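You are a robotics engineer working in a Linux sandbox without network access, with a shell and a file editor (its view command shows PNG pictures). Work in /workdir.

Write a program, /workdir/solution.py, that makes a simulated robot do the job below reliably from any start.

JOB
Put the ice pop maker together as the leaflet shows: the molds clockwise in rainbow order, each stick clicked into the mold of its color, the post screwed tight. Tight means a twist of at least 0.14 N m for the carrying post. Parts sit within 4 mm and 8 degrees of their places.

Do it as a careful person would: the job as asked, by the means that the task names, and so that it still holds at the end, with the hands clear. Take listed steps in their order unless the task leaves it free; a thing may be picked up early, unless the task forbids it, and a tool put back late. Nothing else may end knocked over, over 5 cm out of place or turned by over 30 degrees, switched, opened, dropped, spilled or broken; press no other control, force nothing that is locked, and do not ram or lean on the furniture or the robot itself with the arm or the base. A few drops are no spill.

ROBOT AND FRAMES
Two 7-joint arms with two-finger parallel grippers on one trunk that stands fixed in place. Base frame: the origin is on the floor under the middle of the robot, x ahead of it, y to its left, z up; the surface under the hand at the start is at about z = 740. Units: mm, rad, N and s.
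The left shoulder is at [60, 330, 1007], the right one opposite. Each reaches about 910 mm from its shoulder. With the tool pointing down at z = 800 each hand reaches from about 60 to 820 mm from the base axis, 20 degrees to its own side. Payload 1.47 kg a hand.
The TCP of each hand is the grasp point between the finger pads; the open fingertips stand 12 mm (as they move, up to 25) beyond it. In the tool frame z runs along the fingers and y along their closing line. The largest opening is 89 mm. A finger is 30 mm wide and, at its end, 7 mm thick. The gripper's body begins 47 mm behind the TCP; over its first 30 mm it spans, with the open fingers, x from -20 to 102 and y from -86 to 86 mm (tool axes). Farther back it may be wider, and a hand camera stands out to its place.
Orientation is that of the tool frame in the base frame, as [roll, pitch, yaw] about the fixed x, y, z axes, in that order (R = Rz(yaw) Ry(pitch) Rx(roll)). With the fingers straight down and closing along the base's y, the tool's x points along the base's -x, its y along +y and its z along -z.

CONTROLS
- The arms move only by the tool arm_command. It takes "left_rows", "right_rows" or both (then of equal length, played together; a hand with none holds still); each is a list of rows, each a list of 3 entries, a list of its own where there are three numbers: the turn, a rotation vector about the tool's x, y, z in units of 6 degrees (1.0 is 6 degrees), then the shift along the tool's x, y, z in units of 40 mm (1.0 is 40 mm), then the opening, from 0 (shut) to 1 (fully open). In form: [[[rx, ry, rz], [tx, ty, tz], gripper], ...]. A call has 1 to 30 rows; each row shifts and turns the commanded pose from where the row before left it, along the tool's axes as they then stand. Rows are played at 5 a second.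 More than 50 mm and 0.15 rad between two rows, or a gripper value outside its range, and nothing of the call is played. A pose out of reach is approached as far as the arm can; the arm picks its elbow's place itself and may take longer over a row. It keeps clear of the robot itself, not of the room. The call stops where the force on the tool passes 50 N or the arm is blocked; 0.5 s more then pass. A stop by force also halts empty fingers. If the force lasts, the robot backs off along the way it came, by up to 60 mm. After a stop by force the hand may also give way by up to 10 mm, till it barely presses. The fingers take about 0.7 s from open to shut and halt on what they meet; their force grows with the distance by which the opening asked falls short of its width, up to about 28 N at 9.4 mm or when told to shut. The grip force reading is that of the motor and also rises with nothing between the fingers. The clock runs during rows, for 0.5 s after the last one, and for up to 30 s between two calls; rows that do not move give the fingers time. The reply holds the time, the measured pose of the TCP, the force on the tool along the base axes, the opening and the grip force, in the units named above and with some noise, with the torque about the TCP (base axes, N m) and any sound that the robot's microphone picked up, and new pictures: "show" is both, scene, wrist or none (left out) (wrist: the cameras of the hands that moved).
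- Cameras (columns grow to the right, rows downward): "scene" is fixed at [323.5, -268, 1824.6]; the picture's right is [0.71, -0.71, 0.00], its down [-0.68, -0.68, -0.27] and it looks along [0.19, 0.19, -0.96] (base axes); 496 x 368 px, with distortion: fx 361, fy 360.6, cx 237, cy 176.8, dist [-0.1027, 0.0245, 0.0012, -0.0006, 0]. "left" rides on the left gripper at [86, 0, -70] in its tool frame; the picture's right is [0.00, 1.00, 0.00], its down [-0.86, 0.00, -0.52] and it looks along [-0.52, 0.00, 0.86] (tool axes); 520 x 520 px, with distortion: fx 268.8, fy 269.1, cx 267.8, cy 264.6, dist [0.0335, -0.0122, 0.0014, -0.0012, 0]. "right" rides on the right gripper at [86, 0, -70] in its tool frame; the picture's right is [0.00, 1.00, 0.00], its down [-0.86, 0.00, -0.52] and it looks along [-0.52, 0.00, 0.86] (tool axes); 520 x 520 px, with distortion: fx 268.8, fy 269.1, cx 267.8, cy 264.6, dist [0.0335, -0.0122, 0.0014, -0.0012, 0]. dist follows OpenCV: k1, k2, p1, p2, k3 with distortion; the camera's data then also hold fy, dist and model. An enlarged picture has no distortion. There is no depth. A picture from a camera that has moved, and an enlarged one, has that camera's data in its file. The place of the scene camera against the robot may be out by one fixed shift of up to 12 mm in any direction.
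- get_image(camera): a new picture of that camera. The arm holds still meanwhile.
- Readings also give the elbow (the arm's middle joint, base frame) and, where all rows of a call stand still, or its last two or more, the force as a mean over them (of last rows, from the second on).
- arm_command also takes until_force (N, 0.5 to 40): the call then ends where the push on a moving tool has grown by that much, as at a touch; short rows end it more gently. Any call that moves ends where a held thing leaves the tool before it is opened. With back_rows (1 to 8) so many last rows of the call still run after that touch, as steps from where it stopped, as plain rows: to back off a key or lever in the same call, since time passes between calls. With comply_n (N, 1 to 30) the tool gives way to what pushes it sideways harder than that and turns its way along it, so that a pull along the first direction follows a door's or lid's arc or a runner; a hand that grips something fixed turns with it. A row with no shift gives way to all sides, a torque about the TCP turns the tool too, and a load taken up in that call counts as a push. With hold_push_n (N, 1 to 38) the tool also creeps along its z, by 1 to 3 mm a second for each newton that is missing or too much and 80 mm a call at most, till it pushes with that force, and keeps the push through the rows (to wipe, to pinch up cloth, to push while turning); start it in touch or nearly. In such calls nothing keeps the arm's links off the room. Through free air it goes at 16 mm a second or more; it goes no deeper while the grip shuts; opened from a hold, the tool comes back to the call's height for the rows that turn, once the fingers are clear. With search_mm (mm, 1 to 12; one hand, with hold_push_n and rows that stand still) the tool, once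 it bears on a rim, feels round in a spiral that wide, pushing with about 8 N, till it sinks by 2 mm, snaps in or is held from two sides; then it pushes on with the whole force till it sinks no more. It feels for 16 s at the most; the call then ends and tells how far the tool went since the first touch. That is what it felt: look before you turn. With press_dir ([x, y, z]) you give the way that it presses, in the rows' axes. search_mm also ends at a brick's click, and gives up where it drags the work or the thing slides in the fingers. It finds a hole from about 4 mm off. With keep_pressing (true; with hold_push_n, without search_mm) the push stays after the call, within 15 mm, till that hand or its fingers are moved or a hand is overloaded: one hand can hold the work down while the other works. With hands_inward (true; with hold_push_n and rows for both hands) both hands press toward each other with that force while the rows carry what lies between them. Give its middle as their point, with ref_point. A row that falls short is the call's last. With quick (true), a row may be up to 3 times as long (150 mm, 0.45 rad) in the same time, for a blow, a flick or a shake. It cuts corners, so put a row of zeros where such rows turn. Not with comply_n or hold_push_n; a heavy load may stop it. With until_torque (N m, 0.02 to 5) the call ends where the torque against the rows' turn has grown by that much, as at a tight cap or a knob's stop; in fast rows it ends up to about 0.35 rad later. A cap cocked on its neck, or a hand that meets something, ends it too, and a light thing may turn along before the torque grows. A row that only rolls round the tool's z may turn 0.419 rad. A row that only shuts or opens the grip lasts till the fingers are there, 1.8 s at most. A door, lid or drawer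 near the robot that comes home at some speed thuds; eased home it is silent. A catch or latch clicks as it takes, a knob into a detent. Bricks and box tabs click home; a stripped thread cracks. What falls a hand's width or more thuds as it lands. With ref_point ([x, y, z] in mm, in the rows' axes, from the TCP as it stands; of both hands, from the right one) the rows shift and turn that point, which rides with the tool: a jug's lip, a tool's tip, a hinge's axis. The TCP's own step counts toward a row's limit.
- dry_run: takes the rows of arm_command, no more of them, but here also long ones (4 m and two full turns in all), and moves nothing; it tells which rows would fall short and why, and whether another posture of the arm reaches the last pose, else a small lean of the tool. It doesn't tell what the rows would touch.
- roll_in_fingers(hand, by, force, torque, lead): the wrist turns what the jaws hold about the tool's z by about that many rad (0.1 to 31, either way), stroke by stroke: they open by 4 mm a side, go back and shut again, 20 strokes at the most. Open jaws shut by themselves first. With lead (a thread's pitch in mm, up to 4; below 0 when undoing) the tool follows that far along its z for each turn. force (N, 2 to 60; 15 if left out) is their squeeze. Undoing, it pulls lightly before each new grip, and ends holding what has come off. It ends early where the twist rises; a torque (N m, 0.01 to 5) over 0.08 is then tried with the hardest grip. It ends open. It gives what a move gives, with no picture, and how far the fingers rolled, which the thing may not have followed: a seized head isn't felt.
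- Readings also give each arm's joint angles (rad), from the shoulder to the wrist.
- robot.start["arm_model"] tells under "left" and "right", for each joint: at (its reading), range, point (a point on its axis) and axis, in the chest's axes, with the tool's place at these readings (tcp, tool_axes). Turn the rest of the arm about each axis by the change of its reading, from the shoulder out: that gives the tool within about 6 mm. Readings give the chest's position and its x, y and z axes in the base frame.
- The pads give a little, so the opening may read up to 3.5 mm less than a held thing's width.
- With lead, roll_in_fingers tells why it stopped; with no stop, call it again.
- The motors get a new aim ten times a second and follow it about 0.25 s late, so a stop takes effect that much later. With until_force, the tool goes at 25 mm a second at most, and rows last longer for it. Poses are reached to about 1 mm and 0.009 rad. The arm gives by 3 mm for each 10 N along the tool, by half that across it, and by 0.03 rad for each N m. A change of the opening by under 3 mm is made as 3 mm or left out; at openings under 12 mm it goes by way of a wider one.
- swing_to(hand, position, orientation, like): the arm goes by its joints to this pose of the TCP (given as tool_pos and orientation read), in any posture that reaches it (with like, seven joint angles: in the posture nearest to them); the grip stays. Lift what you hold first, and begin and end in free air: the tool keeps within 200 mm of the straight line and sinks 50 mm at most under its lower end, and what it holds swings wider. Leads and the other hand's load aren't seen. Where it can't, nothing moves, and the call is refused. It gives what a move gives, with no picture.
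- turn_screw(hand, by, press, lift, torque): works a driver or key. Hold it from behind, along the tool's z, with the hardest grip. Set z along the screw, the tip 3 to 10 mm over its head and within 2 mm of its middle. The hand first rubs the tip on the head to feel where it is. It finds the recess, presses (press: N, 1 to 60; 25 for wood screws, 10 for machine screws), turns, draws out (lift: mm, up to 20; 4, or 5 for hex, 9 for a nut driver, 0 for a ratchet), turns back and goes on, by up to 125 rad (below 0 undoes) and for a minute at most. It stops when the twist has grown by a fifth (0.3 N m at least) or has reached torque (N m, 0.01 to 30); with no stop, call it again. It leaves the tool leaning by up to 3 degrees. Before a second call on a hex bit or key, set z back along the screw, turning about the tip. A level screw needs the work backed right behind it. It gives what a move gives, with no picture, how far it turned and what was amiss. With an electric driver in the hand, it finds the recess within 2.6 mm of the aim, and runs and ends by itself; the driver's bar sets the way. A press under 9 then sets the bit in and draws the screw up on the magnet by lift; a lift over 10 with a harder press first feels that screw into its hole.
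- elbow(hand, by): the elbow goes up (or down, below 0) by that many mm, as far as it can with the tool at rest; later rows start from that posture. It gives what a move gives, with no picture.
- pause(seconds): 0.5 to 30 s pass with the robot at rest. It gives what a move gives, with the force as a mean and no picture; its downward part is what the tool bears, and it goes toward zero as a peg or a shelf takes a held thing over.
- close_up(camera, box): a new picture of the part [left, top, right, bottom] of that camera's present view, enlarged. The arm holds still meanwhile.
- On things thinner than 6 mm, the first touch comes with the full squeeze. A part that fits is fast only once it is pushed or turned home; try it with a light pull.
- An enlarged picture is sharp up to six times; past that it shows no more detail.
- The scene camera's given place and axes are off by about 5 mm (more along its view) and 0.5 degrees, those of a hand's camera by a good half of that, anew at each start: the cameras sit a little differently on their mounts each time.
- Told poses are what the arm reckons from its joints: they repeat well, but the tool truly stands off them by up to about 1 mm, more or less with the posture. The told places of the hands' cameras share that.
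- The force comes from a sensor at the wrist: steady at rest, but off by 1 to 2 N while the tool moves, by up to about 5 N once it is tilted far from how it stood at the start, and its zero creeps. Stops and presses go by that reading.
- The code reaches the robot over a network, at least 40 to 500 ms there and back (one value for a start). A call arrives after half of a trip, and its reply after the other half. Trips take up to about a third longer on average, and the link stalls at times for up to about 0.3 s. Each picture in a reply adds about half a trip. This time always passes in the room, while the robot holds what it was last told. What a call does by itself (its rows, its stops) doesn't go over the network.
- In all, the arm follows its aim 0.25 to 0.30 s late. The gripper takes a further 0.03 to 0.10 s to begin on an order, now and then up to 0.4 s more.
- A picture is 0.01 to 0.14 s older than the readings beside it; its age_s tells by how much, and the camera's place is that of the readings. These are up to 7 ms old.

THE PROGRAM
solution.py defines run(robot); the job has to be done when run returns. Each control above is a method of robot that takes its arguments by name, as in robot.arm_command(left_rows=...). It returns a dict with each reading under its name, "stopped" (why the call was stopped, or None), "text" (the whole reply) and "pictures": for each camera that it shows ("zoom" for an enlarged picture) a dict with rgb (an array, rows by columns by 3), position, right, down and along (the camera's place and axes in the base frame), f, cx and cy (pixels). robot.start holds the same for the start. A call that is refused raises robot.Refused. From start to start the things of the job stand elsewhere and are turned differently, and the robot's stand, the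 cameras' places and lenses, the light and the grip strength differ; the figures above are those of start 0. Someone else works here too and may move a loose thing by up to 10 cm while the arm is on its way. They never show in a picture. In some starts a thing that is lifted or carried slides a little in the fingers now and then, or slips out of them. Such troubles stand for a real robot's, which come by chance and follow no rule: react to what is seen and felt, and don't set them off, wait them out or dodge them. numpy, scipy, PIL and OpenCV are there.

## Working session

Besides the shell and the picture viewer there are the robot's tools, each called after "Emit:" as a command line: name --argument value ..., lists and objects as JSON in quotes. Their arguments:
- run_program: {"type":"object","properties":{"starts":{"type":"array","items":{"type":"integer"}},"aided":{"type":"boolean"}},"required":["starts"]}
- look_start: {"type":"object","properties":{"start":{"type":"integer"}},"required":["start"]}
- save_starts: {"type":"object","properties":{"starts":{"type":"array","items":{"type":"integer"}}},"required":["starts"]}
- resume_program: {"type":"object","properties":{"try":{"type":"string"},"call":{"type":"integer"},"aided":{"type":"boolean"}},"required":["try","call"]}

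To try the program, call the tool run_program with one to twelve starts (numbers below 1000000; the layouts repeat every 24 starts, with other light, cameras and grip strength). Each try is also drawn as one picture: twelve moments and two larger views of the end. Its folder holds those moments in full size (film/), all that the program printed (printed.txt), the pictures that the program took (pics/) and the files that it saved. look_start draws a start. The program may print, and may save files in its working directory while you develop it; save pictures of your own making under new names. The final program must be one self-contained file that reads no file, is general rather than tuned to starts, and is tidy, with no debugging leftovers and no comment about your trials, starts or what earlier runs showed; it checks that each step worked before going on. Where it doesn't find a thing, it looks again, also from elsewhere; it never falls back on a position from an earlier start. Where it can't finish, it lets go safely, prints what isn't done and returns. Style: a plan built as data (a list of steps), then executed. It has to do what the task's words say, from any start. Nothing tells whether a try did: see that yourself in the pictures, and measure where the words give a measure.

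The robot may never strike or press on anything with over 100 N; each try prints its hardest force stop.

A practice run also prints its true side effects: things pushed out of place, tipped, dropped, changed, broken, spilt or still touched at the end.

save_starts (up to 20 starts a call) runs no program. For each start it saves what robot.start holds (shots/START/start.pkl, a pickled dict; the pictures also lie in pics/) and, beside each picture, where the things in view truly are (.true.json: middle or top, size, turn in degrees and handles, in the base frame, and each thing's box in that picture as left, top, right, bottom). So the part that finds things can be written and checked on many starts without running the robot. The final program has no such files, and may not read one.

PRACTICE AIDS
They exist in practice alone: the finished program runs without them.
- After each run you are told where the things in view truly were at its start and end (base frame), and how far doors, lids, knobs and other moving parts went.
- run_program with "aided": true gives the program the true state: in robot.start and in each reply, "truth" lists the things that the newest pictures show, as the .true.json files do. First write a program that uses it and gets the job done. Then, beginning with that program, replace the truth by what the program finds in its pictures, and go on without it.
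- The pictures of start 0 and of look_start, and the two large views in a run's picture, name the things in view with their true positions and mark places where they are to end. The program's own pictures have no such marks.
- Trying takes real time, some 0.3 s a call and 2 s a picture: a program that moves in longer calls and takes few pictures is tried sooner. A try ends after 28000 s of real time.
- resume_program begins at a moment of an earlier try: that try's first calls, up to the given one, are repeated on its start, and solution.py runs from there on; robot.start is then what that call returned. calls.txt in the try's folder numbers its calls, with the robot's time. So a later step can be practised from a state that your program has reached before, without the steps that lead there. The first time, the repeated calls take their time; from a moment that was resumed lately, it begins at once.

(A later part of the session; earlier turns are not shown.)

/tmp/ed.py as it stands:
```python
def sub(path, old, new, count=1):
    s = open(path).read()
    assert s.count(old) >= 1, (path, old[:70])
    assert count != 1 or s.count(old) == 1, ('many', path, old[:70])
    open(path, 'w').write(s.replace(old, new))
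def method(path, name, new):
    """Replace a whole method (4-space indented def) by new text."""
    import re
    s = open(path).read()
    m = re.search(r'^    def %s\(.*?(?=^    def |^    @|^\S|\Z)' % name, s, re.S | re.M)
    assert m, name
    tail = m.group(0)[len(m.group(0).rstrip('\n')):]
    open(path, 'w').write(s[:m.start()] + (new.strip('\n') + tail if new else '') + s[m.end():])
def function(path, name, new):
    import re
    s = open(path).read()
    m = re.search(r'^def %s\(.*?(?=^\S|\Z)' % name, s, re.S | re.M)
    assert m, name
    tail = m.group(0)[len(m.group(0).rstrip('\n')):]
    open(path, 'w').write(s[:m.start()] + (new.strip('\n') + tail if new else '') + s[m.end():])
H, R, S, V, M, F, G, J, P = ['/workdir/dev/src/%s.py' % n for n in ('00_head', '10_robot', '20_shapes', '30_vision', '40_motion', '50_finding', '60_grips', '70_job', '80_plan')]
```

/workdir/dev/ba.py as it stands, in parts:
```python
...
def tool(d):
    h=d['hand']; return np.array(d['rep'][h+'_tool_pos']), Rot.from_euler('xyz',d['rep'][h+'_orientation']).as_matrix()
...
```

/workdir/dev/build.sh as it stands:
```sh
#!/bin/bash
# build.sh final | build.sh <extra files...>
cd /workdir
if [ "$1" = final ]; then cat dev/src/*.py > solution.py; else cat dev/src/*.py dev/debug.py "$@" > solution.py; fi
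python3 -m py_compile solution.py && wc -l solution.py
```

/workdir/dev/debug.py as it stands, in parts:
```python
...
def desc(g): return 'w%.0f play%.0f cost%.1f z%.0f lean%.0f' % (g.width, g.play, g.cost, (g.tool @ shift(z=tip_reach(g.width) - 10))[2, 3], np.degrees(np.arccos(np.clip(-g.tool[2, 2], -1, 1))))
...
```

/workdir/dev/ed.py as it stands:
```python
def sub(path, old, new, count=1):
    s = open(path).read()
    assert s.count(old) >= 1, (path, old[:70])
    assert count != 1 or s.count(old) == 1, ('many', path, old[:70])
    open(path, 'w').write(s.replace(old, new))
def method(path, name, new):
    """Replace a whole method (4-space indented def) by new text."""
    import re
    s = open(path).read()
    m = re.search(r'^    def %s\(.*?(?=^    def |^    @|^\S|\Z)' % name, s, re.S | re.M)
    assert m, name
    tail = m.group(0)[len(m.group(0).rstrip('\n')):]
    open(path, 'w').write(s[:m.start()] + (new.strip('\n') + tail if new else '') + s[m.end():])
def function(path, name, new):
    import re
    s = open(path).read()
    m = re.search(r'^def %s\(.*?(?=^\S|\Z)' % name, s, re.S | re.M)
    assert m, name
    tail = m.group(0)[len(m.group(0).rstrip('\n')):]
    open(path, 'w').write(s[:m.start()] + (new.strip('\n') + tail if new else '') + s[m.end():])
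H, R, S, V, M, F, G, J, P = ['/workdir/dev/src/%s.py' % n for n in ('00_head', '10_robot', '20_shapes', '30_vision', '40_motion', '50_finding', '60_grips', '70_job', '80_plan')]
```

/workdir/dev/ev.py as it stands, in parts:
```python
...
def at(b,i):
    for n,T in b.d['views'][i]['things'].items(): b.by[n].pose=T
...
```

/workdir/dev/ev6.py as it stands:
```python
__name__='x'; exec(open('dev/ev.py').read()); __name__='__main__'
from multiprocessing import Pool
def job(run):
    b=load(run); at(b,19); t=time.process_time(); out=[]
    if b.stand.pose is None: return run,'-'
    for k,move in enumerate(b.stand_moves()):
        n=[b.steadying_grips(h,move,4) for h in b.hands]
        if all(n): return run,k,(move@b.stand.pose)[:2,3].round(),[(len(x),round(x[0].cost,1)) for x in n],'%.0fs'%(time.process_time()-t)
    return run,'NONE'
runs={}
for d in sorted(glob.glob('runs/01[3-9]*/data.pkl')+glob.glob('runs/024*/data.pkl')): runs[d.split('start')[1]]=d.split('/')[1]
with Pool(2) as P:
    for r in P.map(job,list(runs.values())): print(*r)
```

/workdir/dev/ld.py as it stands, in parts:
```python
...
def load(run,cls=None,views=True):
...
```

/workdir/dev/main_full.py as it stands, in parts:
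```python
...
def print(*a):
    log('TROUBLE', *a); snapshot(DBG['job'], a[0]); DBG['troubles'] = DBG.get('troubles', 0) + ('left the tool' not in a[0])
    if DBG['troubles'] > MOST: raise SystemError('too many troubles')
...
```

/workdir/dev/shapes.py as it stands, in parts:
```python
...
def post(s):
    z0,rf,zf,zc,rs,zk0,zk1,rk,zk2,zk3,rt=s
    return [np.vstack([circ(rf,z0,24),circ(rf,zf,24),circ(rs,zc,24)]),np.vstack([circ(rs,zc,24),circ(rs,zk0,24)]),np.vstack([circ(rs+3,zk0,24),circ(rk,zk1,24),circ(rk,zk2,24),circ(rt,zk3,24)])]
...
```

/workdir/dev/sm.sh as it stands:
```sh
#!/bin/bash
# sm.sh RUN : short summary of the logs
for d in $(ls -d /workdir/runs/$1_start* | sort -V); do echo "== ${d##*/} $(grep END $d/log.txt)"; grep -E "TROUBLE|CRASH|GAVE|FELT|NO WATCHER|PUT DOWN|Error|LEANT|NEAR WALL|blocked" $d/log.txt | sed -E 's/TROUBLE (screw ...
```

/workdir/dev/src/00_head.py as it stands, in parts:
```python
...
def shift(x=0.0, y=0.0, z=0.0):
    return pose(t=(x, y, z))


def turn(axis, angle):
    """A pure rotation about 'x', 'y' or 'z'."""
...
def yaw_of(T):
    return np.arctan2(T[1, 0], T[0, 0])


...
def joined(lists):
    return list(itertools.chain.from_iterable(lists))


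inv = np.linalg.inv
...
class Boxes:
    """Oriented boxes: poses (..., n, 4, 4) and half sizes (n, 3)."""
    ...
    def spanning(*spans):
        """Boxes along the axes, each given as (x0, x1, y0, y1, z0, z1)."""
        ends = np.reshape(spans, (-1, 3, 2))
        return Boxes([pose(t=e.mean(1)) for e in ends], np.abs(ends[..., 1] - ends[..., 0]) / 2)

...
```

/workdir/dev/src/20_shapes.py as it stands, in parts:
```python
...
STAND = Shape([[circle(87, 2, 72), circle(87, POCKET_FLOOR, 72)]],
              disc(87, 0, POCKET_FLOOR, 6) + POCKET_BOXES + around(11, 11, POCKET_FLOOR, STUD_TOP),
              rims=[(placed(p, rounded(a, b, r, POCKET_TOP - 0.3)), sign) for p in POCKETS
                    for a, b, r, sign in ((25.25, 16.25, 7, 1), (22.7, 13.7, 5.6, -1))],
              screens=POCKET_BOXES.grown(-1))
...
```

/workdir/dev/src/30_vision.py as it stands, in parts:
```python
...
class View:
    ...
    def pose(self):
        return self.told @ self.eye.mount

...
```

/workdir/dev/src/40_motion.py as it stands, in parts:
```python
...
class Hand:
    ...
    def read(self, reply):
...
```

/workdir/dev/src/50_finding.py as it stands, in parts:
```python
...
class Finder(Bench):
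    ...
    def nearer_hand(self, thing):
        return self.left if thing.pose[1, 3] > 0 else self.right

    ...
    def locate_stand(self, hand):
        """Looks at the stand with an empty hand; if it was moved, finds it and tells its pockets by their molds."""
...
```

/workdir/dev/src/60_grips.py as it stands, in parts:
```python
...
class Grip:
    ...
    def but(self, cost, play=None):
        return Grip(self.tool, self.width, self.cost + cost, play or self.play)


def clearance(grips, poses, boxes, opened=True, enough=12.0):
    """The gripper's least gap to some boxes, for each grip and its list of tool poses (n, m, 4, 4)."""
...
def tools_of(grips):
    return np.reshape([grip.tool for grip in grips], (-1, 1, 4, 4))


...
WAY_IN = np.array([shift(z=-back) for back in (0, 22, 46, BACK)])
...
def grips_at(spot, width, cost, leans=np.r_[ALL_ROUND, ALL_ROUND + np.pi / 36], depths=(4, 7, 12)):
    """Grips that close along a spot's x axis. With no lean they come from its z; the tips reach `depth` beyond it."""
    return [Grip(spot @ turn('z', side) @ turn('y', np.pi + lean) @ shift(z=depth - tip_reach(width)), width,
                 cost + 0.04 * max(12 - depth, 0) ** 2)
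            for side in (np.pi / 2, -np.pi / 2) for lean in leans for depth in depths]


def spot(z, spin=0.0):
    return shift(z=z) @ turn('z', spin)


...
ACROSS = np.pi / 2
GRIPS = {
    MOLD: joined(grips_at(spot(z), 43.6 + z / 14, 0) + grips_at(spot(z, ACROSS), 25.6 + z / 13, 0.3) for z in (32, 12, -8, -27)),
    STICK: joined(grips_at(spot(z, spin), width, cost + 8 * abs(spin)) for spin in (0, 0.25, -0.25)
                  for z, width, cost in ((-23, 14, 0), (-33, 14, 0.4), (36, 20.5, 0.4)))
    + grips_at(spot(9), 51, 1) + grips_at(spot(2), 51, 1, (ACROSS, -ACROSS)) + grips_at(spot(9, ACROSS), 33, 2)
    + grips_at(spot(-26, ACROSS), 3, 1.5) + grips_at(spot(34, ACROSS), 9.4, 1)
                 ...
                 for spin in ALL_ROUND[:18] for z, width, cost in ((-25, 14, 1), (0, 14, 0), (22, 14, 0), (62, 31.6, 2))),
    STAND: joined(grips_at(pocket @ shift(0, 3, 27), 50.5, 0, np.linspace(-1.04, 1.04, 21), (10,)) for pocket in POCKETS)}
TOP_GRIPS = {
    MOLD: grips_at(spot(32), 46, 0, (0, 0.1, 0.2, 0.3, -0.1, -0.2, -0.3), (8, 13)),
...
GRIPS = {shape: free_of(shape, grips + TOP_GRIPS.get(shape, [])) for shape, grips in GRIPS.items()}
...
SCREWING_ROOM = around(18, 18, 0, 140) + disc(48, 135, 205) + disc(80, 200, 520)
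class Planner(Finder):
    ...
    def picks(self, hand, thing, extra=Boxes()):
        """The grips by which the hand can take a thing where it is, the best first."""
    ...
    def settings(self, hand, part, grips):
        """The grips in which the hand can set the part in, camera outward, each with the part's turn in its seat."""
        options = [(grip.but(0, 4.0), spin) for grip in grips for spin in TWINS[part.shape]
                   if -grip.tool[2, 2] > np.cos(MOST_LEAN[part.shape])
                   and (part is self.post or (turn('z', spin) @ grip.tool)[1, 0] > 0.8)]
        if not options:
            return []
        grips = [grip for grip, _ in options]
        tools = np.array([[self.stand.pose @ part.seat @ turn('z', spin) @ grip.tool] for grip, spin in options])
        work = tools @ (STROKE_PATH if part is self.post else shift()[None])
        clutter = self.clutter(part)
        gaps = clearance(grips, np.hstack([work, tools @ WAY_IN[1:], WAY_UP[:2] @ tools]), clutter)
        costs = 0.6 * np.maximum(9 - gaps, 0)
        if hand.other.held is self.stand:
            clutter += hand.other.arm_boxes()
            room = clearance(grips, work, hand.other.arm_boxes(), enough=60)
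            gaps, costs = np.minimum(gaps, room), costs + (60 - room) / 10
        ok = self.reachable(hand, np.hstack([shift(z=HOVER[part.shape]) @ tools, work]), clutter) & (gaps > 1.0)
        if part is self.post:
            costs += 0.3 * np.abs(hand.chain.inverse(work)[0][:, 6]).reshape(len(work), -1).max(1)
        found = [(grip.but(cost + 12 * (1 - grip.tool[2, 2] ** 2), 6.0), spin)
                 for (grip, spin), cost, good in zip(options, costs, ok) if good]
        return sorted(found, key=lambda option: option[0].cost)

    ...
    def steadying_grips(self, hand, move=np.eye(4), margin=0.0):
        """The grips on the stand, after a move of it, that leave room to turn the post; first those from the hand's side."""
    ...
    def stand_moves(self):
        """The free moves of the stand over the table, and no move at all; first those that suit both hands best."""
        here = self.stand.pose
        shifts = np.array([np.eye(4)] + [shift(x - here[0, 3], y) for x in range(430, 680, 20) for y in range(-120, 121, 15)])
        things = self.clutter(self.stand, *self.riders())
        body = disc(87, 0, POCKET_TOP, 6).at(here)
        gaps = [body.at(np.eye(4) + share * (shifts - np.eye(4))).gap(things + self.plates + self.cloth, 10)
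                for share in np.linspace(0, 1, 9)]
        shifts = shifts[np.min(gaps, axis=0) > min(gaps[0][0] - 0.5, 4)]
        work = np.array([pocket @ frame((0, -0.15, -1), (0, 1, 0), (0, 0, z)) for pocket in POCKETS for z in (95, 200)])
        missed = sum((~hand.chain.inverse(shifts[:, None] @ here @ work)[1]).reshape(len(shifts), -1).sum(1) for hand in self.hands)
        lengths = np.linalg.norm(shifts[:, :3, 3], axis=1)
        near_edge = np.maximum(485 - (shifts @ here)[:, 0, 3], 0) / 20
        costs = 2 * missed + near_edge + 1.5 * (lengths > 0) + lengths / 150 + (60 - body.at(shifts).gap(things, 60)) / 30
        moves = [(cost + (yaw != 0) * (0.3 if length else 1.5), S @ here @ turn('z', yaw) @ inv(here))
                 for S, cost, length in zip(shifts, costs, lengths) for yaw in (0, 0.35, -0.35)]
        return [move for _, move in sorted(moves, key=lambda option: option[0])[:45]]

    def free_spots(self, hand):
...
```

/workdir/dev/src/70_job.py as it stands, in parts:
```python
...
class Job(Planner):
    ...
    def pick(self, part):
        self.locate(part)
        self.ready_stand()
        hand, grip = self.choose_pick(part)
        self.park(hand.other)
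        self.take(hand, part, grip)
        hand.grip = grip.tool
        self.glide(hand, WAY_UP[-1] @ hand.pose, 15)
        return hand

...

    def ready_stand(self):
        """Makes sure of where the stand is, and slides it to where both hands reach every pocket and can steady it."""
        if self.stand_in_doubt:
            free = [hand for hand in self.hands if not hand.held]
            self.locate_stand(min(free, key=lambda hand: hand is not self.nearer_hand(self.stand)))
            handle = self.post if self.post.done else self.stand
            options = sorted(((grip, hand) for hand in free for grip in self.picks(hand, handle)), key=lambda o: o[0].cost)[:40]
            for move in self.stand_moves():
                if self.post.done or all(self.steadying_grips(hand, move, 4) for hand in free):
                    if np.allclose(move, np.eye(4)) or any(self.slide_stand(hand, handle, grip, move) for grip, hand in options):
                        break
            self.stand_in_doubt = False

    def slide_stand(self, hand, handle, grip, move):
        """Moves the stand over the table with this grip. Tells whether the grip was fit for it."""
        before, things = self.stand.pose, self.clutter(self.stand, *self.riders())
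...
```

```bash
cd /workdir && cat > dev/e1.py <<'EOF'
exec(open('dev/ed.py').read())
sub(G, """    STAND: joined(grips_at(pocket @ shift(0, 3, 27), 50.5, 0, np.linspace(-1.04, 1.04, 21), (10,)) for pocket in POCKETS)}
""", """    STAND: joined(grips_at(pocket @ where, width, cost, np.linspace(-1.04, 1.04, 21), (10,))
                  for pocket in POCKETS for where, width, cost in ((shift(y=3) @ spot(27), 50.5, 0), (spot(28, ACROSS), 32.5, 1)))}
""")
sub('dev/ev6.py', "[(len(x),round(x[0].cost,1)) for x in n]", "[(len(x),desc(x[0])) for x in n]")
EOF
python3 dev/e1.py; python3 dev/ev6.py; cat dev/src/20_shapes.py | sed -n 1,80p
```

```text
013_start0 5 [530.  -7.] [(2, 'w50 play7 cost1.3 z27 lean36'), (6, 'w50 play7 cost1.3 z27 lean36')] 5s
015_start1 1 [550. -16.] [(4, 'w50 play7 cost1.3 z27 lean36'), (2, 'w50 play7 cost5.4 z27 lean36')] 2s
013_start2 NONE
013_start23 13 [510. -43.] [(4, 'w50 play7 cost6.3 z27 lean36'), (4, 'w50 play7 cost1.3 z27 lean36')] 11s
013_start3 0 [506.   6.] [(2, 'w50 play7 cost8.3 z27 lean36'), (8, 'w50 play7 cost1.3 z27 lean36')] 1s
016_start5 0 [530.  48.] [(2, 'w50 play7 cost6.3 z27 lean36'), (4, 'w50 play7 cost1.3 z27 lean36')] 1s
015_start4 12 [470. -86.] [(2, 'w50 play7 cost7.0 z27 lean36'), (2, 'w50 play7 cost7.5 z27 lean42')] 10s
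016_start10 0 [530.  25.] [(2, 'w50 play7 cost6.1 z27 lean36'), (2, 'w50 play7 cost4.2 z27 lean36')] 1s
016_start11 5 [510.  53.] [(2, 'w50 play7 cost1.7 z27 lean42'), (4, 'w50 play7 cost4.1 z27 lean36')] 4s
016_start12 0 [510.  45.] [(4, 'w50 play7 cost1.3 z27 lean36'), (4, 'w50 play7 cost1.3 z27 lean36')] 1s
016_start6 NONE
016_start7 26 [530.  16.] [(2, 'w50 play7 cost7.3 z27 lean30'), (2, 'w50 play7 cost4.3 z27 lean36')] 20s
018_start8 1 [450. -99.] [(4, 'w50 play7 cost1.3 z27 lean36'), (4, 'w50 play7 cost1.7 z27 lean42')] 2s
016_start9 0 [ 470. -101.] [(6, 'w50 play7 cost1.3 z27 lean36'), (4, 'w50 play7 cost1.3 z27 lean36')] 1s
018_start13 1 [510. -27.] [(4, 'w50 play7 cost1.3 z27 lean36'), (6, 'w50 play7 cost1.3 z27 lean36')] 2s
019_start14 0 [550. -14.] [(2, 'w50 play7 cost3.7 z27 lean36'), (6, 'w50 play7 cost1.3 z27 lean36')] 1s
019_start15 5 [490.  62.] [(6, 'w50 play7 cost1.3 z27 lean36'), (2, 'w50 play7 cost4.7 z27 lean36')] 5s
024_start16 5 [470. 106.] [(2, 'w50 play7 cost1.7 z27 lean42'), (2, 'w50 play7 cost7.3 z27 lean30')] 5s
019_start17 1 [490. -84.] [(4, 'w50 play7 cost1.3 z27 lean36'), (2, 'w50 play7 cost1.3 z27 lean36')] 2s
019_start18 7 [530. -26.] [(2, 'w50 play7 cost1.3 z27 lean36'), (6, 'w50 play7 cost1.3 z27 lean36')] 6s
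024_start19 7 [510.  61.] [(2, 'w50 play7 cost6.2 z27 lean42'), (2, 'w50 play7 cost8.0 z27 lean36')] 7s
024_start20 14 [490.  84.] [(2, 'w50 play7 cost6.6 z27 lean36'), (2, 'w50 play7 cost7.4 z27 lean36')] 12s
019_start21 6 [570.  -2.] [(4, 'w50 play7 cost1.3 z27 lean36'), (2, 'w50 play7 cost5.3 z27 lean36')] 6s
024_start22 11 [530.  34.] [(4, 'w50 play7 cost1.3 z27 lean36'), (2, 'w50 play7 cost5.2 z27 lean36')] 10s


# ---------------------------------------------------------------- the shapes of the things

def rounded(a, b, r, z):
    """The outline of a rounded rectangle with half sizes a and b, at height z."""
    angles = (np.arange(4)[:, None] + np.linspace(0, 1, 4)).ravel() * np.pi / 2
    signs = np.repeat([(1, 1), (-1, 1), (-1, -1), (1, -1)], 4, axis=0)
    xy = signs * (a - r, b - r) + r * np.column_stack([np.cos(angles), np.sin(angles)])
    return np.column_stack([xy, np.full(len(xy), z)])


def circle(r, z, count=20):
    angles = np.arange(count) * 2 * np.pi / count
    return np.column_stack([r * np.cos(angles), r * np.sin(angles), np.full(count, z)])


def tongue(root, width, thick, z0, z1, r):
    """A flat bar from z0 to a rounded end at z1; widths are half sizes."""
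    side = [(root, z0)] + [(width - r + r * np.cos(a), z1 - np.sign(z1 - z0) * r * (1 - np.sin(a)))
                           for a in np.linspace(0, np.pi / 2, 4)]
    return np.array([(i * x, j * thick, z) for x, z in side for i in (1, -1) for j in (1, -1)])


def around(a, b, z0, z1):
    return Boxes.spanning((-a, a, -b, b, z0, z1))


class Shape:
    """solids: convex bodies that make the outline; rims: (ring, +1 if brighter inside, else -1);
    boxes: the room it takes; screens: its own parts that may hide its edges; rests: the ways it can lie;
    sinks: how many of its solids are hidden when it stands in a slot of the rack."""

    def __init__(self, solids, boxes, rims=(), screens=Boxes(), rests=(), sinks=0):
        self.solids = [np.vstack(rings) for rings in solids]
        self.points = np.vstack(self.solids)
        self.boxes, self.rims, self.screens, self.sinks = boxes, rims, screens, sinks
        self.rests = [turn('x', np.radians(tilt)) @ turn('z', np.radians(spin)) for tilt, spin in rests]
        self.middle = (self.points.min(0) + self.points.max(0)) / 2
        self.span = 2 * np.linalg.norm(self.points - self.middle, axis=1).max()


POCKETS = [turn('z', -k * 2 * np.pi / 5) @ shift(y=59) for k in range(5)]
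POCKET_FLOOR, POCKET_TOP, BOSS_TOP, STUD_TOP = 8.0, 34.0, 20.0, 32.0
STICK_IN_MOLD = shift(z=34.5)
POCKET_BOXES = sum((around(25.2, 16.2, POCKET_FLOOR, POCKET_TOP).at(p) for p in POCKETS), Boxes())
STAND = Shape([[circle(87, 2, 72), circle(87, POCKET_FLOOR, 72)]],
              disc(87, 0, POCKET_FLOOR, 6) + POCKET_BOXES + around(11, 11, POCKET_FLOOR, STUD_TOP),
              rims=[(placed(p, rounded(a, b, r, POCKET_TOP - 0.3)), sign) for p in POCKETS
                    for a, b, r, sign in ((25.25, 16.25, 7, 1), (22.7, 13.7, 5.6, -1))],
              screens=POCKET_BOXES.grown(-1))
MOLD = Shape([[rounded(23, 14, 6.5, 40), rounded(20, 10.7, 5.5, -38), rounded(18.5, 9.2, 4, -40)]],
             around(23, 14, 10, 40) + around(22, 13, -15, 10) + around(21, 11.8, -40, -15),
             rims=[(rounded(20.8, 11.8, 4.5, 40), -1)],
             rests=((0, 0), (180, 0), (87.6, 0), (87.8, 90)))
STICK = Shape([[tongue(7, 7, 1.5, 0, -49.5, 6)], [rounded(19.2, 9.8, 3, -0.5), rounded(19.2, 9.8, 3, 5.5)],
               [rounded(25, 16, 8, 5.5), rounded(25.6, 16.6, 8.5, 13)], [tongue(8, 10.4, 4.7, 5.5, 49.5, 8)]],
              around(7, 1.5, -49.5, 0) + around(19.2, 9.8, -0.5, 5.5) + around(25.5, 12, 5.5, 13)
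              + around(21, 16.5, 5.5, 13) + around(10, 5, 13, 49),
              rests=((90, 0), (110, 0), (70, 0), (45, 0), (0, 0), (90, 90), (120, 90), (60, 90)), sinks=2)
POST = Shape([[circle(10.7, -74), circle(10.7, -59), circle(7, -45)], [circle(6.9, -45), circle(6.9, 50)],
              [circle(8, 50), circle(15.8, 54), circle(15.8, 69.5), circle(12.5, 74)]],
             disc(10.5, -74, -52, 2) + disc(7, -52, 52, 3) + disc(16, 52, 74, 3),
             rests=((86, 0),))
BOARD_TOP = 9.0
TROUGHS = sum((around(104, 15.7, BOARD_TOP, 69).at(shift(y=y)) for y in (50, -50)), Boxes())
PEGS = sum((around(6, 6, BOARD_TOP, 21).at(shift(80 * end, -50 * end)) for end in (1, -1)), Boxes())  # one or the other
PLATE = [rounded(120, 100, 10, 2), rounded(120, 100, 10, BOARD_TOP)]
BOARD = Shape([PLATE], around(120, 100, 0, BOARD_TOP))
RACK = Shape([PLATE], BOARD.boxes + TROUGHS, screens=TROUGHS.grown(-1),
             rims=[(rounded(100, 11.6, 0.5, 69) + (0, y, 0), -1) for y in (50, -50)])
LEAFLET = Shape([[np.array([(x, y, z) for x, z in ((0, 1), (1, 0), (142, 265), (143, 264)) for y in (-210, 210)])]],
                Boxes([turn('y', 0.492) @ shift(40, 0, 150)], [(40, 210, 150)]) + Boxes.spanning((0, 195, -210, 210, 0, 4)))
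```

```bash
cd /workdir && cat > dev/t8.py <<'EOF'
__name__='x'; exec(open('dev/ev.py').read())
np.set_printoptions(precision=2)
for w in (50.5,32.5):
    gs=[g.but(0,4) for g in GRIPS[STAND] if g.width==w and g.tool[1,3]>45 and abs(g.tool[0,3])<20]; T=tools_of(gs)
    print(w,len(gs))
    for g,a,c in zip(gs,clearance(gs,T@WAY_IN,SCREWING_ROOM),clearance(gs,T,Boxes.spanning((-500,500,-500,500,-50,0)),False)):
        if -g.tool[2,2]<0.9: print('  ',g.tool[:3,2],g.tool[:3,0],round(a),round(c))
for run in ('013_start2','016_start6'):
    b=load(run); at(b,19); print(run,b.stand.pose[:3,3])
    print([((m@b.stand.pose)[:2,3].round().tolist(),[len(b.steadying_grips(h,m,4)) for h in b.hands]) for m in b.stand_moves()[::3]])
EOF
python3 dev/t8.py
```

```text
50.5 26
   [-0.   -0.5  -0.87] [-0.   -0.87  0.5 ] -34 10
   [-0.   -0.58 -0.81] [-0.   -0.81  0.58] -23 10
   [-0.   -0.67 -0.75] [-0.   -0.75  0.67] -10 9
   [-0.   -0.74 -0.67] [-0.   -0.67  0.74] 2 8
   [ 0.   -0.74 -0.67] [-0.    0.67 -0.74] 12 4
   [ 0.   -0.67 -0.75] [-0.    0.75 -0.67] 12 9
   [ 0.   -0.58 -0.81] [-0.    0.81 -0.58] 12 10
   [ 0.   -0.5  -0.87] [-0.    0.87 -0.5 ] 10 10
32.5 34
   [-0.74  0.   -0.67] [ 0.67 -0.   -0.74] -1 6
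   [-0.67  0.   -0.75] [ 0.75 -0.   -0.67] -9 10
   [-0.58  0.   -0.81] [ 0.81 -0.   -0.58] -16 11
   [-0.5   0.   -0.87] [ 0.87 -0.   -0.5 ] -30 11
   [ 0.5  -0.   -0.87] [ 0.87 -0.    0.5 ] -32 11
   [ 0.58 -0.   -0.81] [ 0.81 -0.    0.58] -29 11
   [ 0.67 -0.   -0.75] [ 0.75 -0.    0.67] -30 10
   [ 0.74 -0.   -0.67] [ 0.67 -0.    0.74] -19 9
   [ 0.74  0.   -0.67] [-0.67  0.   -0.74] -1 6
   [ 0.67  0.   -0.75] [-0.75  0.   -0.67] -9 10
   [ 0.58  0.   -0.81] [-0.81  0.   -0.58] -16 11
   [ 0.5   0.   -0.87] [-0.87  0.   -0.5 ] -30 11
   [-0.5   0.   -0.87] [-0.87  0.    0.5 ] -32 11
   [-0.58  0.   -0.81] [-0.81  0.    0.58] -29 11
   [-0.67  0.   -0.75] [-0.75  0.    0.67] -30 10
   [-0.74  0.   -0.67] [-0.67  0.    0.74] -19 9
013_start2 [613.64 -42.07 741.01]
[([470.0, -102.0], [0, 0]), ([430.0, -117.0], [0, 0]), ([550.0, -72.0], [0, 0]), ([590.0, -57.0], [4, 0]), ([590.0, -72.0], [4, 0]), ([590.0, -42.0], [0, 2]), ([570.0, -72.0], [4, 0]), ([590.0, -72.0], [2, 0]), ([610.0, -42.0], [2, 0]), ([590.0, -27.0], [2, 0]), ([590.0, -27.0], [0, 0]), ([610.0, -57.0], [0, 0]), ([614.0, -42.0], [0, 0]), ([610.0, -12.0], [0, 0]), ([610.0, -12.0], [0, 0])]
016_start6 [527.97 -34.67 740.  ]
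[([528.0, -35.0], [0, 0]), ([530.0, -5.0], [0, 0]), ([490.0, -20.0], [0, 0]), ([528.0, -35.0], [0, 4]), ([530.0, -20.0], [4, 0]), ([510.0, -50.0], [0, 0]), ([550.0, -20.0], [0, 0]), ([490.0, -35.0], [6, 0]), ([490.0, -20.0], [0, 0]), ([530.0, -35.0], [4, 0]), ([510.0, -50.0], [4, 0]), ([550.0, -20.0], [4, 0]), ([530.0, -50.0], [0, 0]), ([470.0, -35.0], [0, 0]), ([530.0, -50.0], [4, 0])]
```

```bash
cd /workdir && cat > dev/e1.py <<'EOF'
exec(open('dev/ed.py').read())
sub(G, """    STAND: joined(grips_at(pocket @ where, width, cost, np.linspace(-1.04, 1.04, 21), (10,))
                  for pocket in POCKETS for where, width, cost in ((shift(y=3) @ spot(27), 50.5, 0), (spot(28, ACROSS), 32.5, 1)))}
""", """    STAND: joined(grips_at(pocket @ shift(0, 3, 27), 50.5, 0, np.linspace(-1.04, 1.04, 21), (10,)) for pocket in POCKETS)}
""")
sub(G, """        moves = [(cost + (yaw != 0) * (0.3 if length else 1.5), S @ here @ turn('z', yaw) @ inv(here))
                 for S, cost, length in zip(shifts, costs, lengths) for yaw in (0, 0.35, -0.35)]
        return [move for _, move in sorted(moves, key=lambda option: option[0])[:45]]
""", """        moves = [(cost + abs(yaw) + 1.2 * (yaw != 0 == length), S @ here @ turn('z', yaw) @ inv(here))
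                 for S, cost, length in zip(shifts, costs, lengths) for yaw in (0, 0.25, -0.25, 0.5, -0.5)]
        return [move for _, move in sorted(moves, key=lambda option: option[0])[:60]]
""")
sub(G, """        if not options:
            return []
        grips = [grip for grip, _ in options]
""", """        unsteadied = part is self.post and hand.other.held is not self.stand
        if not options or unsteadied and not self.steadying_grips(hand.other):
            return []
        grips = [grip for grip, _ in options]
""")
method(J, 'ready_stand', '''
    def ready_stand(self):
        """Makes sure of where the stand is, and slides it to where both hands reach every pocket and can steady it."""
        if not self.stand_in_doubt:
            return
        free = [hand for hand in self.hands if not hand.held]
        self.locate_stand(min(free, key=lambda hand: hand is not self.nearer_hand(self.stand)))
        handle = self.post if self.post.done else self.stand
        options = sorted(((grip, hand) for hand in free for grip in self.picks(hand, handle)), key=lambda o: o[0].cost)[:40]
        for enough, move in itertools.product((all, any), self.stand_moves()):
            if self.post.done or enough(self.steadying_grips(hand, move, 4) for hand in free):
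                if np.allclose(move, np.eye(4)) or any(self.slide_stand(hand, handle, grip, move) for grip, hand in options):
                    break
        self.stand_in_doubt = False
''')
sub('dev/ev6.py', "[(len(x),desc(x[0])) for x in n]", "round(np.degrees(yaw_of(move))),[(len(x),float(round(x[0].cost,1))) for x in n]")
EOF
python3 dev/e1.py; python3 dev/ev6.py
```

```text
013_start0 5 [530.  -7.] 0 [(2, 1.3), (6, 1.3)] 2s
015_start1 1 [550. -16.] 0 [(4, 1.3), (2, 5.4)] 1s
013_start2 NONE
013_start23 21 [530. -28.] -29 [(2, 4.8), (6, 1.3)] 7s
013_start3 0 [506.   6.] 0 [(2, 8.3), (8, 1.3)] 0s
016_start5 0 [530.  48.] 0 [(2, 6.3), (4, 1.3)] 1s
015_start4 54 [ 490. -116.] 29 [(4, 2.6), (6, 1.3)] 18s
016_start10 0 [530.  25.] 0 [(2, 6.1), (2, 4.2)] 0s
016_start11 5 [510.  53.] -14 [(4, 1.3), (2, 7.4)] 2s
016_start12 0 [510.  45.] 0 [(4, 1.3), (4, 1.3)] 0s
016_start6 25 [528. -35.] 29 [(4, 1.3), (2, 1.7)] 9s
016_start7 17 [508.   1.] -29 [(2, 1.7), (2, 1.7)] 6s
018_start8 1 [450. -99.] 0 [(4, 1.3), (4, 1.7)] 1s
016_start9 0 [ 470. -101.] 0 [(6, 1.3), (4, 1.3)] 0s
018_start13 1 [510. -27.] 0 [(4, 1.3), (6, 1.3)] 1s
019_start14 0 [550. -14.] 0 [(2, 3.7), (6, 1.3)] 1s
019_start15 5 [490.  62.] -14 [(6, 1.3), (4, 1.3)] 2s
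024_start16 4 [470. 106.] 14 [(2, 6.9), (6, 1.3)] 2s
019_start17 3 [490. -84.] 29 [(6, 1.3), (6, 1.3)] 1s
019_start18 6 [530. -26.] 14 [(4, 1.3), (6, 1.3)] 3s
024_start19 13 [510.  76.] 29 [(8, 1.3), (4, 1.3)] 5s
024_start20 7 [510.  54.] -14 [(4, 1.3), (2, 1.3)] 3s
019_start21 6 [490. -47.] 29 [(4, 1.3), (2, 1.3)] 3s
024_start22 6 [530.  34.] -14 [(6, 1.3), (4, 1.3)] 2s
```

```bash
cd /workdir && sed -i 's/1.2 \* (yaw != 0 == length)/1.2 * (yaw != 0 and length == 0)/' dev/src/60_grips.py && dev/build.sh dev/main_full.py
```

```text
2014 solution.py
```

Emit:
run_program --starts '[0,2,3,23,6,4]' --aided true

```text
start 0: the program ran to its end; ended at 1231 s after 557 calls; force stops 0; side effects: none; picture: runs/025_start0/film.png
truly, at the start (base frame, mm): ice pop stand middle [557.0, -66.0, 757.0], turned 28.0 degrees; red mold middle [623.0, 294.0, 789.0], turned 47.0 degrees; orange mold middle [711.0, 93.0, 789.0], turned 97.0 degrees; yellow mold middle [553.0, 309.0, 789.0], turned -15.0 degrees; green mold middle [653.0, 122.0, 789.0], turned -142.0 degrees; blue mold middle [585.0, 228.0, 789.0], turned 159.0 degrees; red stick middle [521.0, -337.0, 757.0], turned -141.0 degrees; orange stick middle [755.0, -439.0, 760.0], turned 125.0 degrees; yellow stick middle [555.0, -419.0, 765.0], turned -144.0 degrees; green stick middle [738.0, -337.0, 765.0], turned -25.0 degrees; blue stick middle [653.0, -431.0, 765.0], turned -140.0 degrees; carrying post middle [753.0, 199.0, 759.0], turned 18.0 degrees; stick board middle [643.0, -328.0, 774.0], turned -93.0 degrees; mold board middle [638.0, 207.0, 750.0], turned -90.0 degrees
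truly, at the end (base frame, mm): ice pop stand middle [530.0, -35.0, 757.0], turned 13.0 degrees; red mold middle [576.0, -73.0, 788.0], turned -130.0 degrees; orange mold middle [509.0, -89.0, 788.0], turned -23.0 degrees; yellow mold middle [471.0, -29.0, 788.0], turned -95.0 degrees; green mold middle [518.0, 22.0, 788.0], turned 14.0 degrees; blue mold middle [580.0, -4.0, 788.0], turned 121.0 degrees; red stick middle [576.0, -73.0, 823.0], turned 50.0 degrees; orange stick middle [509.0, -89.0, 823.0], turned -23.0 degrees; yellow stick middle [471.0, -29.0, 823.0], turned -94.0 degrees; green stick middle [518.0, 22.0, 823.0], turned -167.0 degrees; blue stick middle [580.0, -4.0, 823.0], turned 121.0 degrees; carrying post middle [530.0, -35.0, 834.0], turned -127.0 degrees; stick board middle [643.0, -328.0, 774.0], turned -93.0 degrees; mold board middle [638.0, 207.0, 750.0], turned -90.0 degrees

start 2: the program ran to its end; ended at 1219 s after 619 calls; force stops 0; side effects: none; picture: runs/025_start2/film.png
truly, at the start (base frame, mm): ice pop stand middle [613.0, -42.0, 757.0], turned -90.0 degrees; red mold middle [602.0, 175.0, 789.0], turned -37.0 degrees; orange mold middle [481.0, 22.0, 780.0], turned 19.0 degrees; yellow mold middle [619.0, 383.0, 752.0], turned -174.0 degrees; green mold middle [636.0, 231.0, 789.0], turned -1.0 degrees; blue mold middle [487.0, 203.0, 752.0], turned 106.0 degrees; red stick middle [508.0, -381.0, 761.0], turned 39.0 degrees; orange stick middle [635.0, -267.0, 765.0], turned -36.0 degrees; yellow stick middle [506.0, -289.0, 757.0], turned -53.0 degrees; green stick middle [702.0, -167.0, 757.0], turned -164.0 degrees; blue stick middle [764.0, -343.0, 757.0], turned 2.0 degrees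; carrying post middle [712.0, 230.0, 763.0], turned -103.0 degrees; mold board middle [638.0, 207.0, 750.0], turned -90.0 degrees; stick board middle [635.0, -297.0, 774.0], turned -90.0 degrees
truly, at the end (base frame, mm): ice pop stand middle [471.0, -100.0, 757.0], turned -61.0 degrees; red mold middle [522.0, -71.0, 788.0], turned -61.0 degrees; orange mold middle [514.0, -140.0, 788.0], turned 47.0 degrees; yellow mold middle [446.0, -153.0, 788.0], turned 156.0 degrees; green mold middle [413.0, -92.0, 788.0], turned -97.0 degrees; blue mold middle [460.0, -42.0, 788.0], turned -168.0 degrees; red stick middle [522.0, -71.0, 823.0], turned 119.0 degrees; orange stick middle [514.0, -140.0, 823.0], turned 46.0 degrees; yellow stick middle [446.0, -153.0, 823.0], turned 156.0 degrees; green stick middle [413.0, -92.0, 823.0], turned -96.0 degrees; blue stick middle [460.0, -42.0, 823.0], turned -169.0 degrees; carrying post middle [471.0, -100.0, 834.0], turned -90.0 degrees; stick board middle [635.0, -297.0, 774.0], turned -90.0 degrees; mold board middle [638.0, 207.0, 750.0], turned -90.0 degrees

start 3: the program ran to its end; ended at 1027 s after 533 calls; force stops 0; side effects: none; picture: runs/025_start3/film.png
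truly, at the start (base frame, mm): ice pop stand middle [506.0, 5.0, 757.0], turned 87.0 degrees; red mold middle [442.0, 187.0, 752.0], turned -81.0 degrees; orange mold middle [676.0, 141.0, 789.0], turned 114.0 degrees; yellow mold middle [503.0, 333.0, 789.0], turned 168.0 degrees; green mold middle [622.0, 192.0, 789.0], turned -77.0 degrees; blue mold middle [674.0, 316.0, 789.0], turned 25.0 degrees; red stick middle [483.0, -332.0, 766.0], turned -152.0 degrees; orange stick middle [572.0, -343.0, 765.0], turned 174.0 degrees; yellow stick middle [479.0, -211.0, 757.0], turned -57.0 degrees; green stick middle [620.0, -204.0, 801.0], turned -99.0 degrees; blue stick middle [691.0, -313.0, 763.0], turned 159.0 degrees; carrying post middle [549.0, 175.0, 760.0], turned 178.0 degrees; stick board middle [587.0, -260.0, 774.0], turned -99.0 degrees; mold board middle [588.0, 257.0, 750.0], turned -90.0 degrees
truly, at the end (base frame, mm): ice pop stand middle [488.0, -24.0, 757.0], turned 87.0 degrees; red mold middle [537.0, 9.0, 788.0], turned 123.0 degrees; orange mold middle [534.0, -62.0, 788.0], turned 52.0 degrees; yellow mold middle [468.0, -79.0, 788.0], turned 159.0 degrees; green mold middle [430.0, -21.0, 788.0], turned -93.0 degrees; blue mold middle [473.0, 33.0, 788.0], turned -165.0 degrees; red stick middle [537.0, 9.0, 823.0], turned 123.0 degrees; orange stick middle [534.0, -62.0, 823.0], turned 52.0 degrees; yellow stick middle [468.0, -79.0, 823.0], turned -21.0 degrees; green stick middle [430.0, -21.0, 823.0], turned 88.0 degrees; blue stick middle [473.0, 33.0, 823.0], turned -164.0 degrees; carrying post middle [488.0, -24.0, 834.0], turned -125.0 degrees; stick board middle [587.0, -260.0, 774.0], turned -99.0 degrees; mold board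 middle [588.0, 257.0, 750.0], turned -90.0 degrees

start 23: the program ran to its end; ended at 1252 s after 621 calls; force stops 0; side effects: none; picture: runs/025_start23/film.png
truly, at the start (base frame, mm): ice pop stand middle [696.0, -43.0, 757.0], turned -9.0 degrees; red mold middle [680.0, 208.0, 789.0], turned -134.0 degrees; orange mold middle [523.0, 156.0, 752.0], turned -111.0 degrees; yellow mold middle [823.0, 225.0, 752.0], turned -87.0 degrees; green mold middle [732.0, 282.0, 789.0], turned -142.0 degrees; blue mold middle [592.0, 197.0, 789.0], turned 82.0 degrees; red stick middle [565.0, -405.0, 757.0], turned -51.0 degrees; orange stick middle [791.0, -223.0, 765.0], turned -27.0 degrees; yellow stick middle [564.0, -328.0, 765.0], turned 166.0 degrees; green stick middle [588.0, -221.0, 765.0], turned 154.0 degrees; blue stick middle [681.0, -423.0, 765.0], turned -97.0 degrees; carrying post middle [667.0, 361.0, 758.0], turned 85.0 degrees; stick board middle [688.0, -303.0, 774.0], turned -90.0 degrees
truly, at the end (base frame, mm): ice pop stand middle [510.0, 0.0, 757.0], turned -28.0 degrees; red mold middle [569.0, -10.0, 788.0], turned -100.0 degrees; orange mold middle [518.0, -59.0, 788.0], turned 8.0 degrees; yellow mold middle [457.0, -25.0, 788.0], turned 116.0 degrees; green mold middle [469.0, 42.0, 788.0], turned -136.0 degrees; blue mold middle [538.0, 53.0, 788.0], turned -28.0 degrees; red stick middle [569.0, -10.0, 823.0], turned 79.0 degrees; orange stick middle [518.0, -59.0, 823.0], turned 8.0 degrees; yellow stick middle [457.0, -25.0, 823.0], turned -63.0 degrees; green stick middle [469.0, 42.0, 823.0], turned -137.0 degrees; blue stick middle [538.0, 53.0, 823.0], turned 152.0 degrees; carrying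 post middle [510.0, 0.0, 834.0], turned 129.0 degrees; stick board middle [688.0, -303.0, 774.0], turned -90.0 degrees; mold board middle [672.0, 233.0, 750.0], turned -79.0 degrees

start 6: the program ran to its end; ended at 1071 s after 534 calls; force stops 0; side effects: none; picture: runs/025_start6/film.png
truly, at the start (base frame, mm): ice pop stand middle [528.0, -35.0, 757.0], turned -84.0 degrees; red mold middle [638.0, 260.0, 789.0], turned -104.0 degrees; orange mold middle [590.0, 203.0, 789.0], turned 88.0 degrees; yellow mold middle [573.0, 313.0, 789.0], turned 131.0 degrees; green mold middle [727.0, 134.0, 764.0], turned -96.0 degrees; blue mold middle [538.0, 207.0, 789.0], turned -2.0 degrees; red stick middle [461.0, -337.0, 757.0], turned 63.0 degrees; orange stick middle [588.0, -389.0, 765.0], turned 145.0 degrees; yellow stick middle [538.0, -303.0, 803.0], turned -90.0 degrees; green stick middle [593.0, -198.0, 765.0], turned 147.0 degrees; blue stick middle [461.0, -238.0, 761.0], turned 168.0 degrees; carrying post middle [693.0, 300.0, 758.0], turned 140.0 degrees; mold board middle [588.0, 207.0, 750.0], turned -90.0 degrees; stick board middle [588.0, -303.0, 774.0], turned -90.0 degrees
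truly, at the end (base frame, mm): ice pop stand middle [528.0, -34.0, 757.0], turned -56.0 degrees; red mold middle [578.0, -1.0, 788.0], turned -56.0 degrees; orange mold middle [576.0, -70.0, 788.0], turned 52.0 degrees; yellow mold middle [507.0, -90.0, 788.0], turned -19.0 degrees; green mold middle [469.0, -32.0, 788.0], turned 88.0 degrees; blue mold middle [511.0, 22.0, 788.0], turned 16.0 degrees; red stick middle [578.0, -1.0, 823.0], turned 124.0 degrees; orange stick middle [576.0, -70.0, 823.0], turned 52.0 degrees; yellow stick middle [507.0, -90.0, 823.0], turned 160.0 degrees; green stick middle [469.0, -32.0, 823.0], turned -91.0 degrees; blue stick middle [511.0, 22.0, 823.0], turned -164.0 degrees; carrying post middle [528.0, -34.0, 834.0], turned 168.0 degrees; stick board middle [588.0, -303.0, 774.0], turned -90.0 degrees; mold board middle [588.0, 207.0, 750.0], turned -90.0 degrees

start 4: the program ran to its end; ended at 1424 s after 690 calls; force stops 0; side effects: none; picture: runs/025_start4/film.png
truly, at the start (base frame, mm): ice pop stand middle [648.0, -117.0, 757.0], turned -9.0 degrees; red mold middle [631.0, 131.0, 789.0], turned -100.0 degrees; orange mold middle [639.0, 223.0, 789.0], turned 169.0 degrees; yellow mold middle [556.0, 219.0, 789.0], turned -99.0 degrees; green mold middle [542.0, 56.0, 789.0], turned 128.0 degrees; blue mold middle [569.0, 124.0, 789.0], turned -69.0 degrees; red stick middle [517.0, -445.0, 760.0], turned -51.0 degrees; orange stick middle [728.0, -326.0, 765.0], turned -23.0 degrees; yellow stick middle [580.0, -370.0, 803.0], turned -86.0 degrees; green stick middle [576.0, -302.0, 803.0], turned -86.0 degrees; blue stick middle [729.0, -426.0, 766.0], turned 18.0 degrees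; carrying post middle [706.0, 203.0, 759.0], turned 22.0 degrees; stick board middle [630.0, -367.0, 774.0], turned -86.0 degrees; mold board middle [611.0, 150.0, 750.0], turned -101.0 degrees
truly, at the end (base frame, mm): ice pop stand middle [470.0, -101.0, 757.0], turned -6.0 degrees; red mold middle [529.0, -89.0, 788.0], turned 102.0 degrees; orange mold middle [499.0, -153.0, 788.0], turned 30.0 degrees; yellow mold middle [431.0, -144.0, 788.0], turned 138.0 degrees; green mold middle [416.0, -76.0, 788.0], turned 66.0 degrees; blue mold middle [477.0, -42.0, 788.0], turned -6.0 degrees; red stick middle [529.0, -89.0, 823.0], turned 104.0 degrees; orange stick middle [499.0, -153.0, 823.0], turned 30.0 degrees; yellow stick middle [431.0, -144.0, 823.0], turned 139.0 degrees; green stick middle [416.0, -76.0, 823.0], turned 66.0 degrees; blue stick middle [477.0, -42.0, 823.0], turned 174.0 degrees; carrying post middle [470.0, -101.0, 834.0], turned -105.0 degrees; stick board middle [630.0, -367.0, 774.0], turned -86.0 degrees; mold board middle [611.0, 148.0, 751.0], turned -100.0 degrees
```

```bash
cd /workdir; cp -r dev/src dev/bak/src025; dev/sm.sh 025 170; grep -c "heard: snap" runs/025*/log.txt; grep -h "post down\|stopped roll" runs/025*/log.txt | cut -c1-120
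```

```text
== 025_start0 [1231 #557] END 11 cpu 125 MB 300
== 025_start2 [1219 #619] END 11 cpu 155 MB 298
[ 877 #430] yellow stick: the yellow stick is not seen in the left hand
[ 902 #443] yellow stick: the yellow stick is not seen in the left hand
[ 913 #446] PUT DOWN yellow stick
== 025_start3 [1027 #533] END 11 cpu 129 MB 293
== 025_start4 [1423 #690] END 11 cpu 153 MB 305
[  33 #18] TROUBLE find the things: the right camera cannot get round the stand
[  72 #38] TROUBLE find the things: the right camera cannot get round the stand
[ 597 #241] yellow mold: the stand is not where it was
[ 822 #364] blue mold: the blue mold has slid in the fingers
[ 906 #408] blue mold: the blue mold has slid in the fingers
[ 917 #411] PUT DOWN blue mold
[ 929 #415] NEAR WALL -27 arm_command [-0.85, 0.25, -0.11, 2.48, 1.0, 1.32, -2.76]
== 025_start6 [1071 #534] END 11 cpu 126 MB 296
== 025_start23 [1252 #621] END 11 cpu 144 MB 300
[ 963 #457] yellow stick: the stand is not where it was
runs/025_start0/log.txt:5
runs/025_start2/log.txt:5
runs/025_start23/log.txt:5
runs/025_start3/log.txt:5
runs/025_start4/log.txt:5
runs/025_start6/log.txt:5
[ 357 #116] stopped roll_in_fingers the twist at the wrist rose to the torque asked for
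[ 367 #121] post down True -0.1 err [ 1.1 -1.  -0.8] tilt 0/0
[ 342 #114] stopped roll_in_fingers the twist at the wrist rose to the torque asked for
[ 351 #119] post down True 0.5 err [ 0.6 -0.3 -0.3] tilt 0/0
[ 350 #118] stopped roll_in_fingers the twist at the wrist rose to the torque asked for
[ 359 #123] post down True -0.8 err [-0.8 -1.2 -0.2] tilt 0/0
[ 318 #113] stopped roll_in_fingers the twist at the wrist rose to the torque asked for
[ 326 #118] post down True -0.6 err [ 0.4  0.2 -0.5] tilt 0/0
[ 447 #158] stopped roll_in_fingers the twist at the wrist rose to the torque asked for
[ 456 #163] post down True -0.2 err [-0.   0.3 -0.5] tilt 0/0
[ 335 #114] stopped roll_in_fingers the twist at the wrist rose to the torque asked for
[ 344 #119] post down True 0.3 err [-0.3 -0.1 -0.4] tilt 0/0
```

```bash
cd /workdir && cat > dev/t8.py <<'EOF'
exec(open('dev/ld.py').read())
for run in ('025_start23','025_start4'):
    b=load(run); last={}
    for i,v in enumerate(b.d['views']):
        for n in ('mold board','stick board'):
            t=(v['truth'] or {}).get(n)
            if t:
                k=(tuple(t['centre']),t.get('yaw'),t.get('tilt'))
                if last.get(n)!=k: print(run,i,v['call'],n,k); last[n]=k
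EOF
python3 dev/t8.py
```

```text
025_start23 0 3 mold board ((672.0, 233.0, 750.0), -79.0, 0)
025_start23 0 3 stick board ((688.0, -303.0, 774.0), -90.0, 0)
025_start4 0 3 mold board ((611.0, 150.0, 750.0), -101.0, 0)
025_start4 0 3 stick board ((630.0, -367.0, 774.0), -86.0, 0)
025_start4 98 304 mold board ((611.0, 148.0, 750.0), -100.0, 0)
025_start4 113 348 mold board ((611.0, 148.0, 751.0), -100.0, 0)
```

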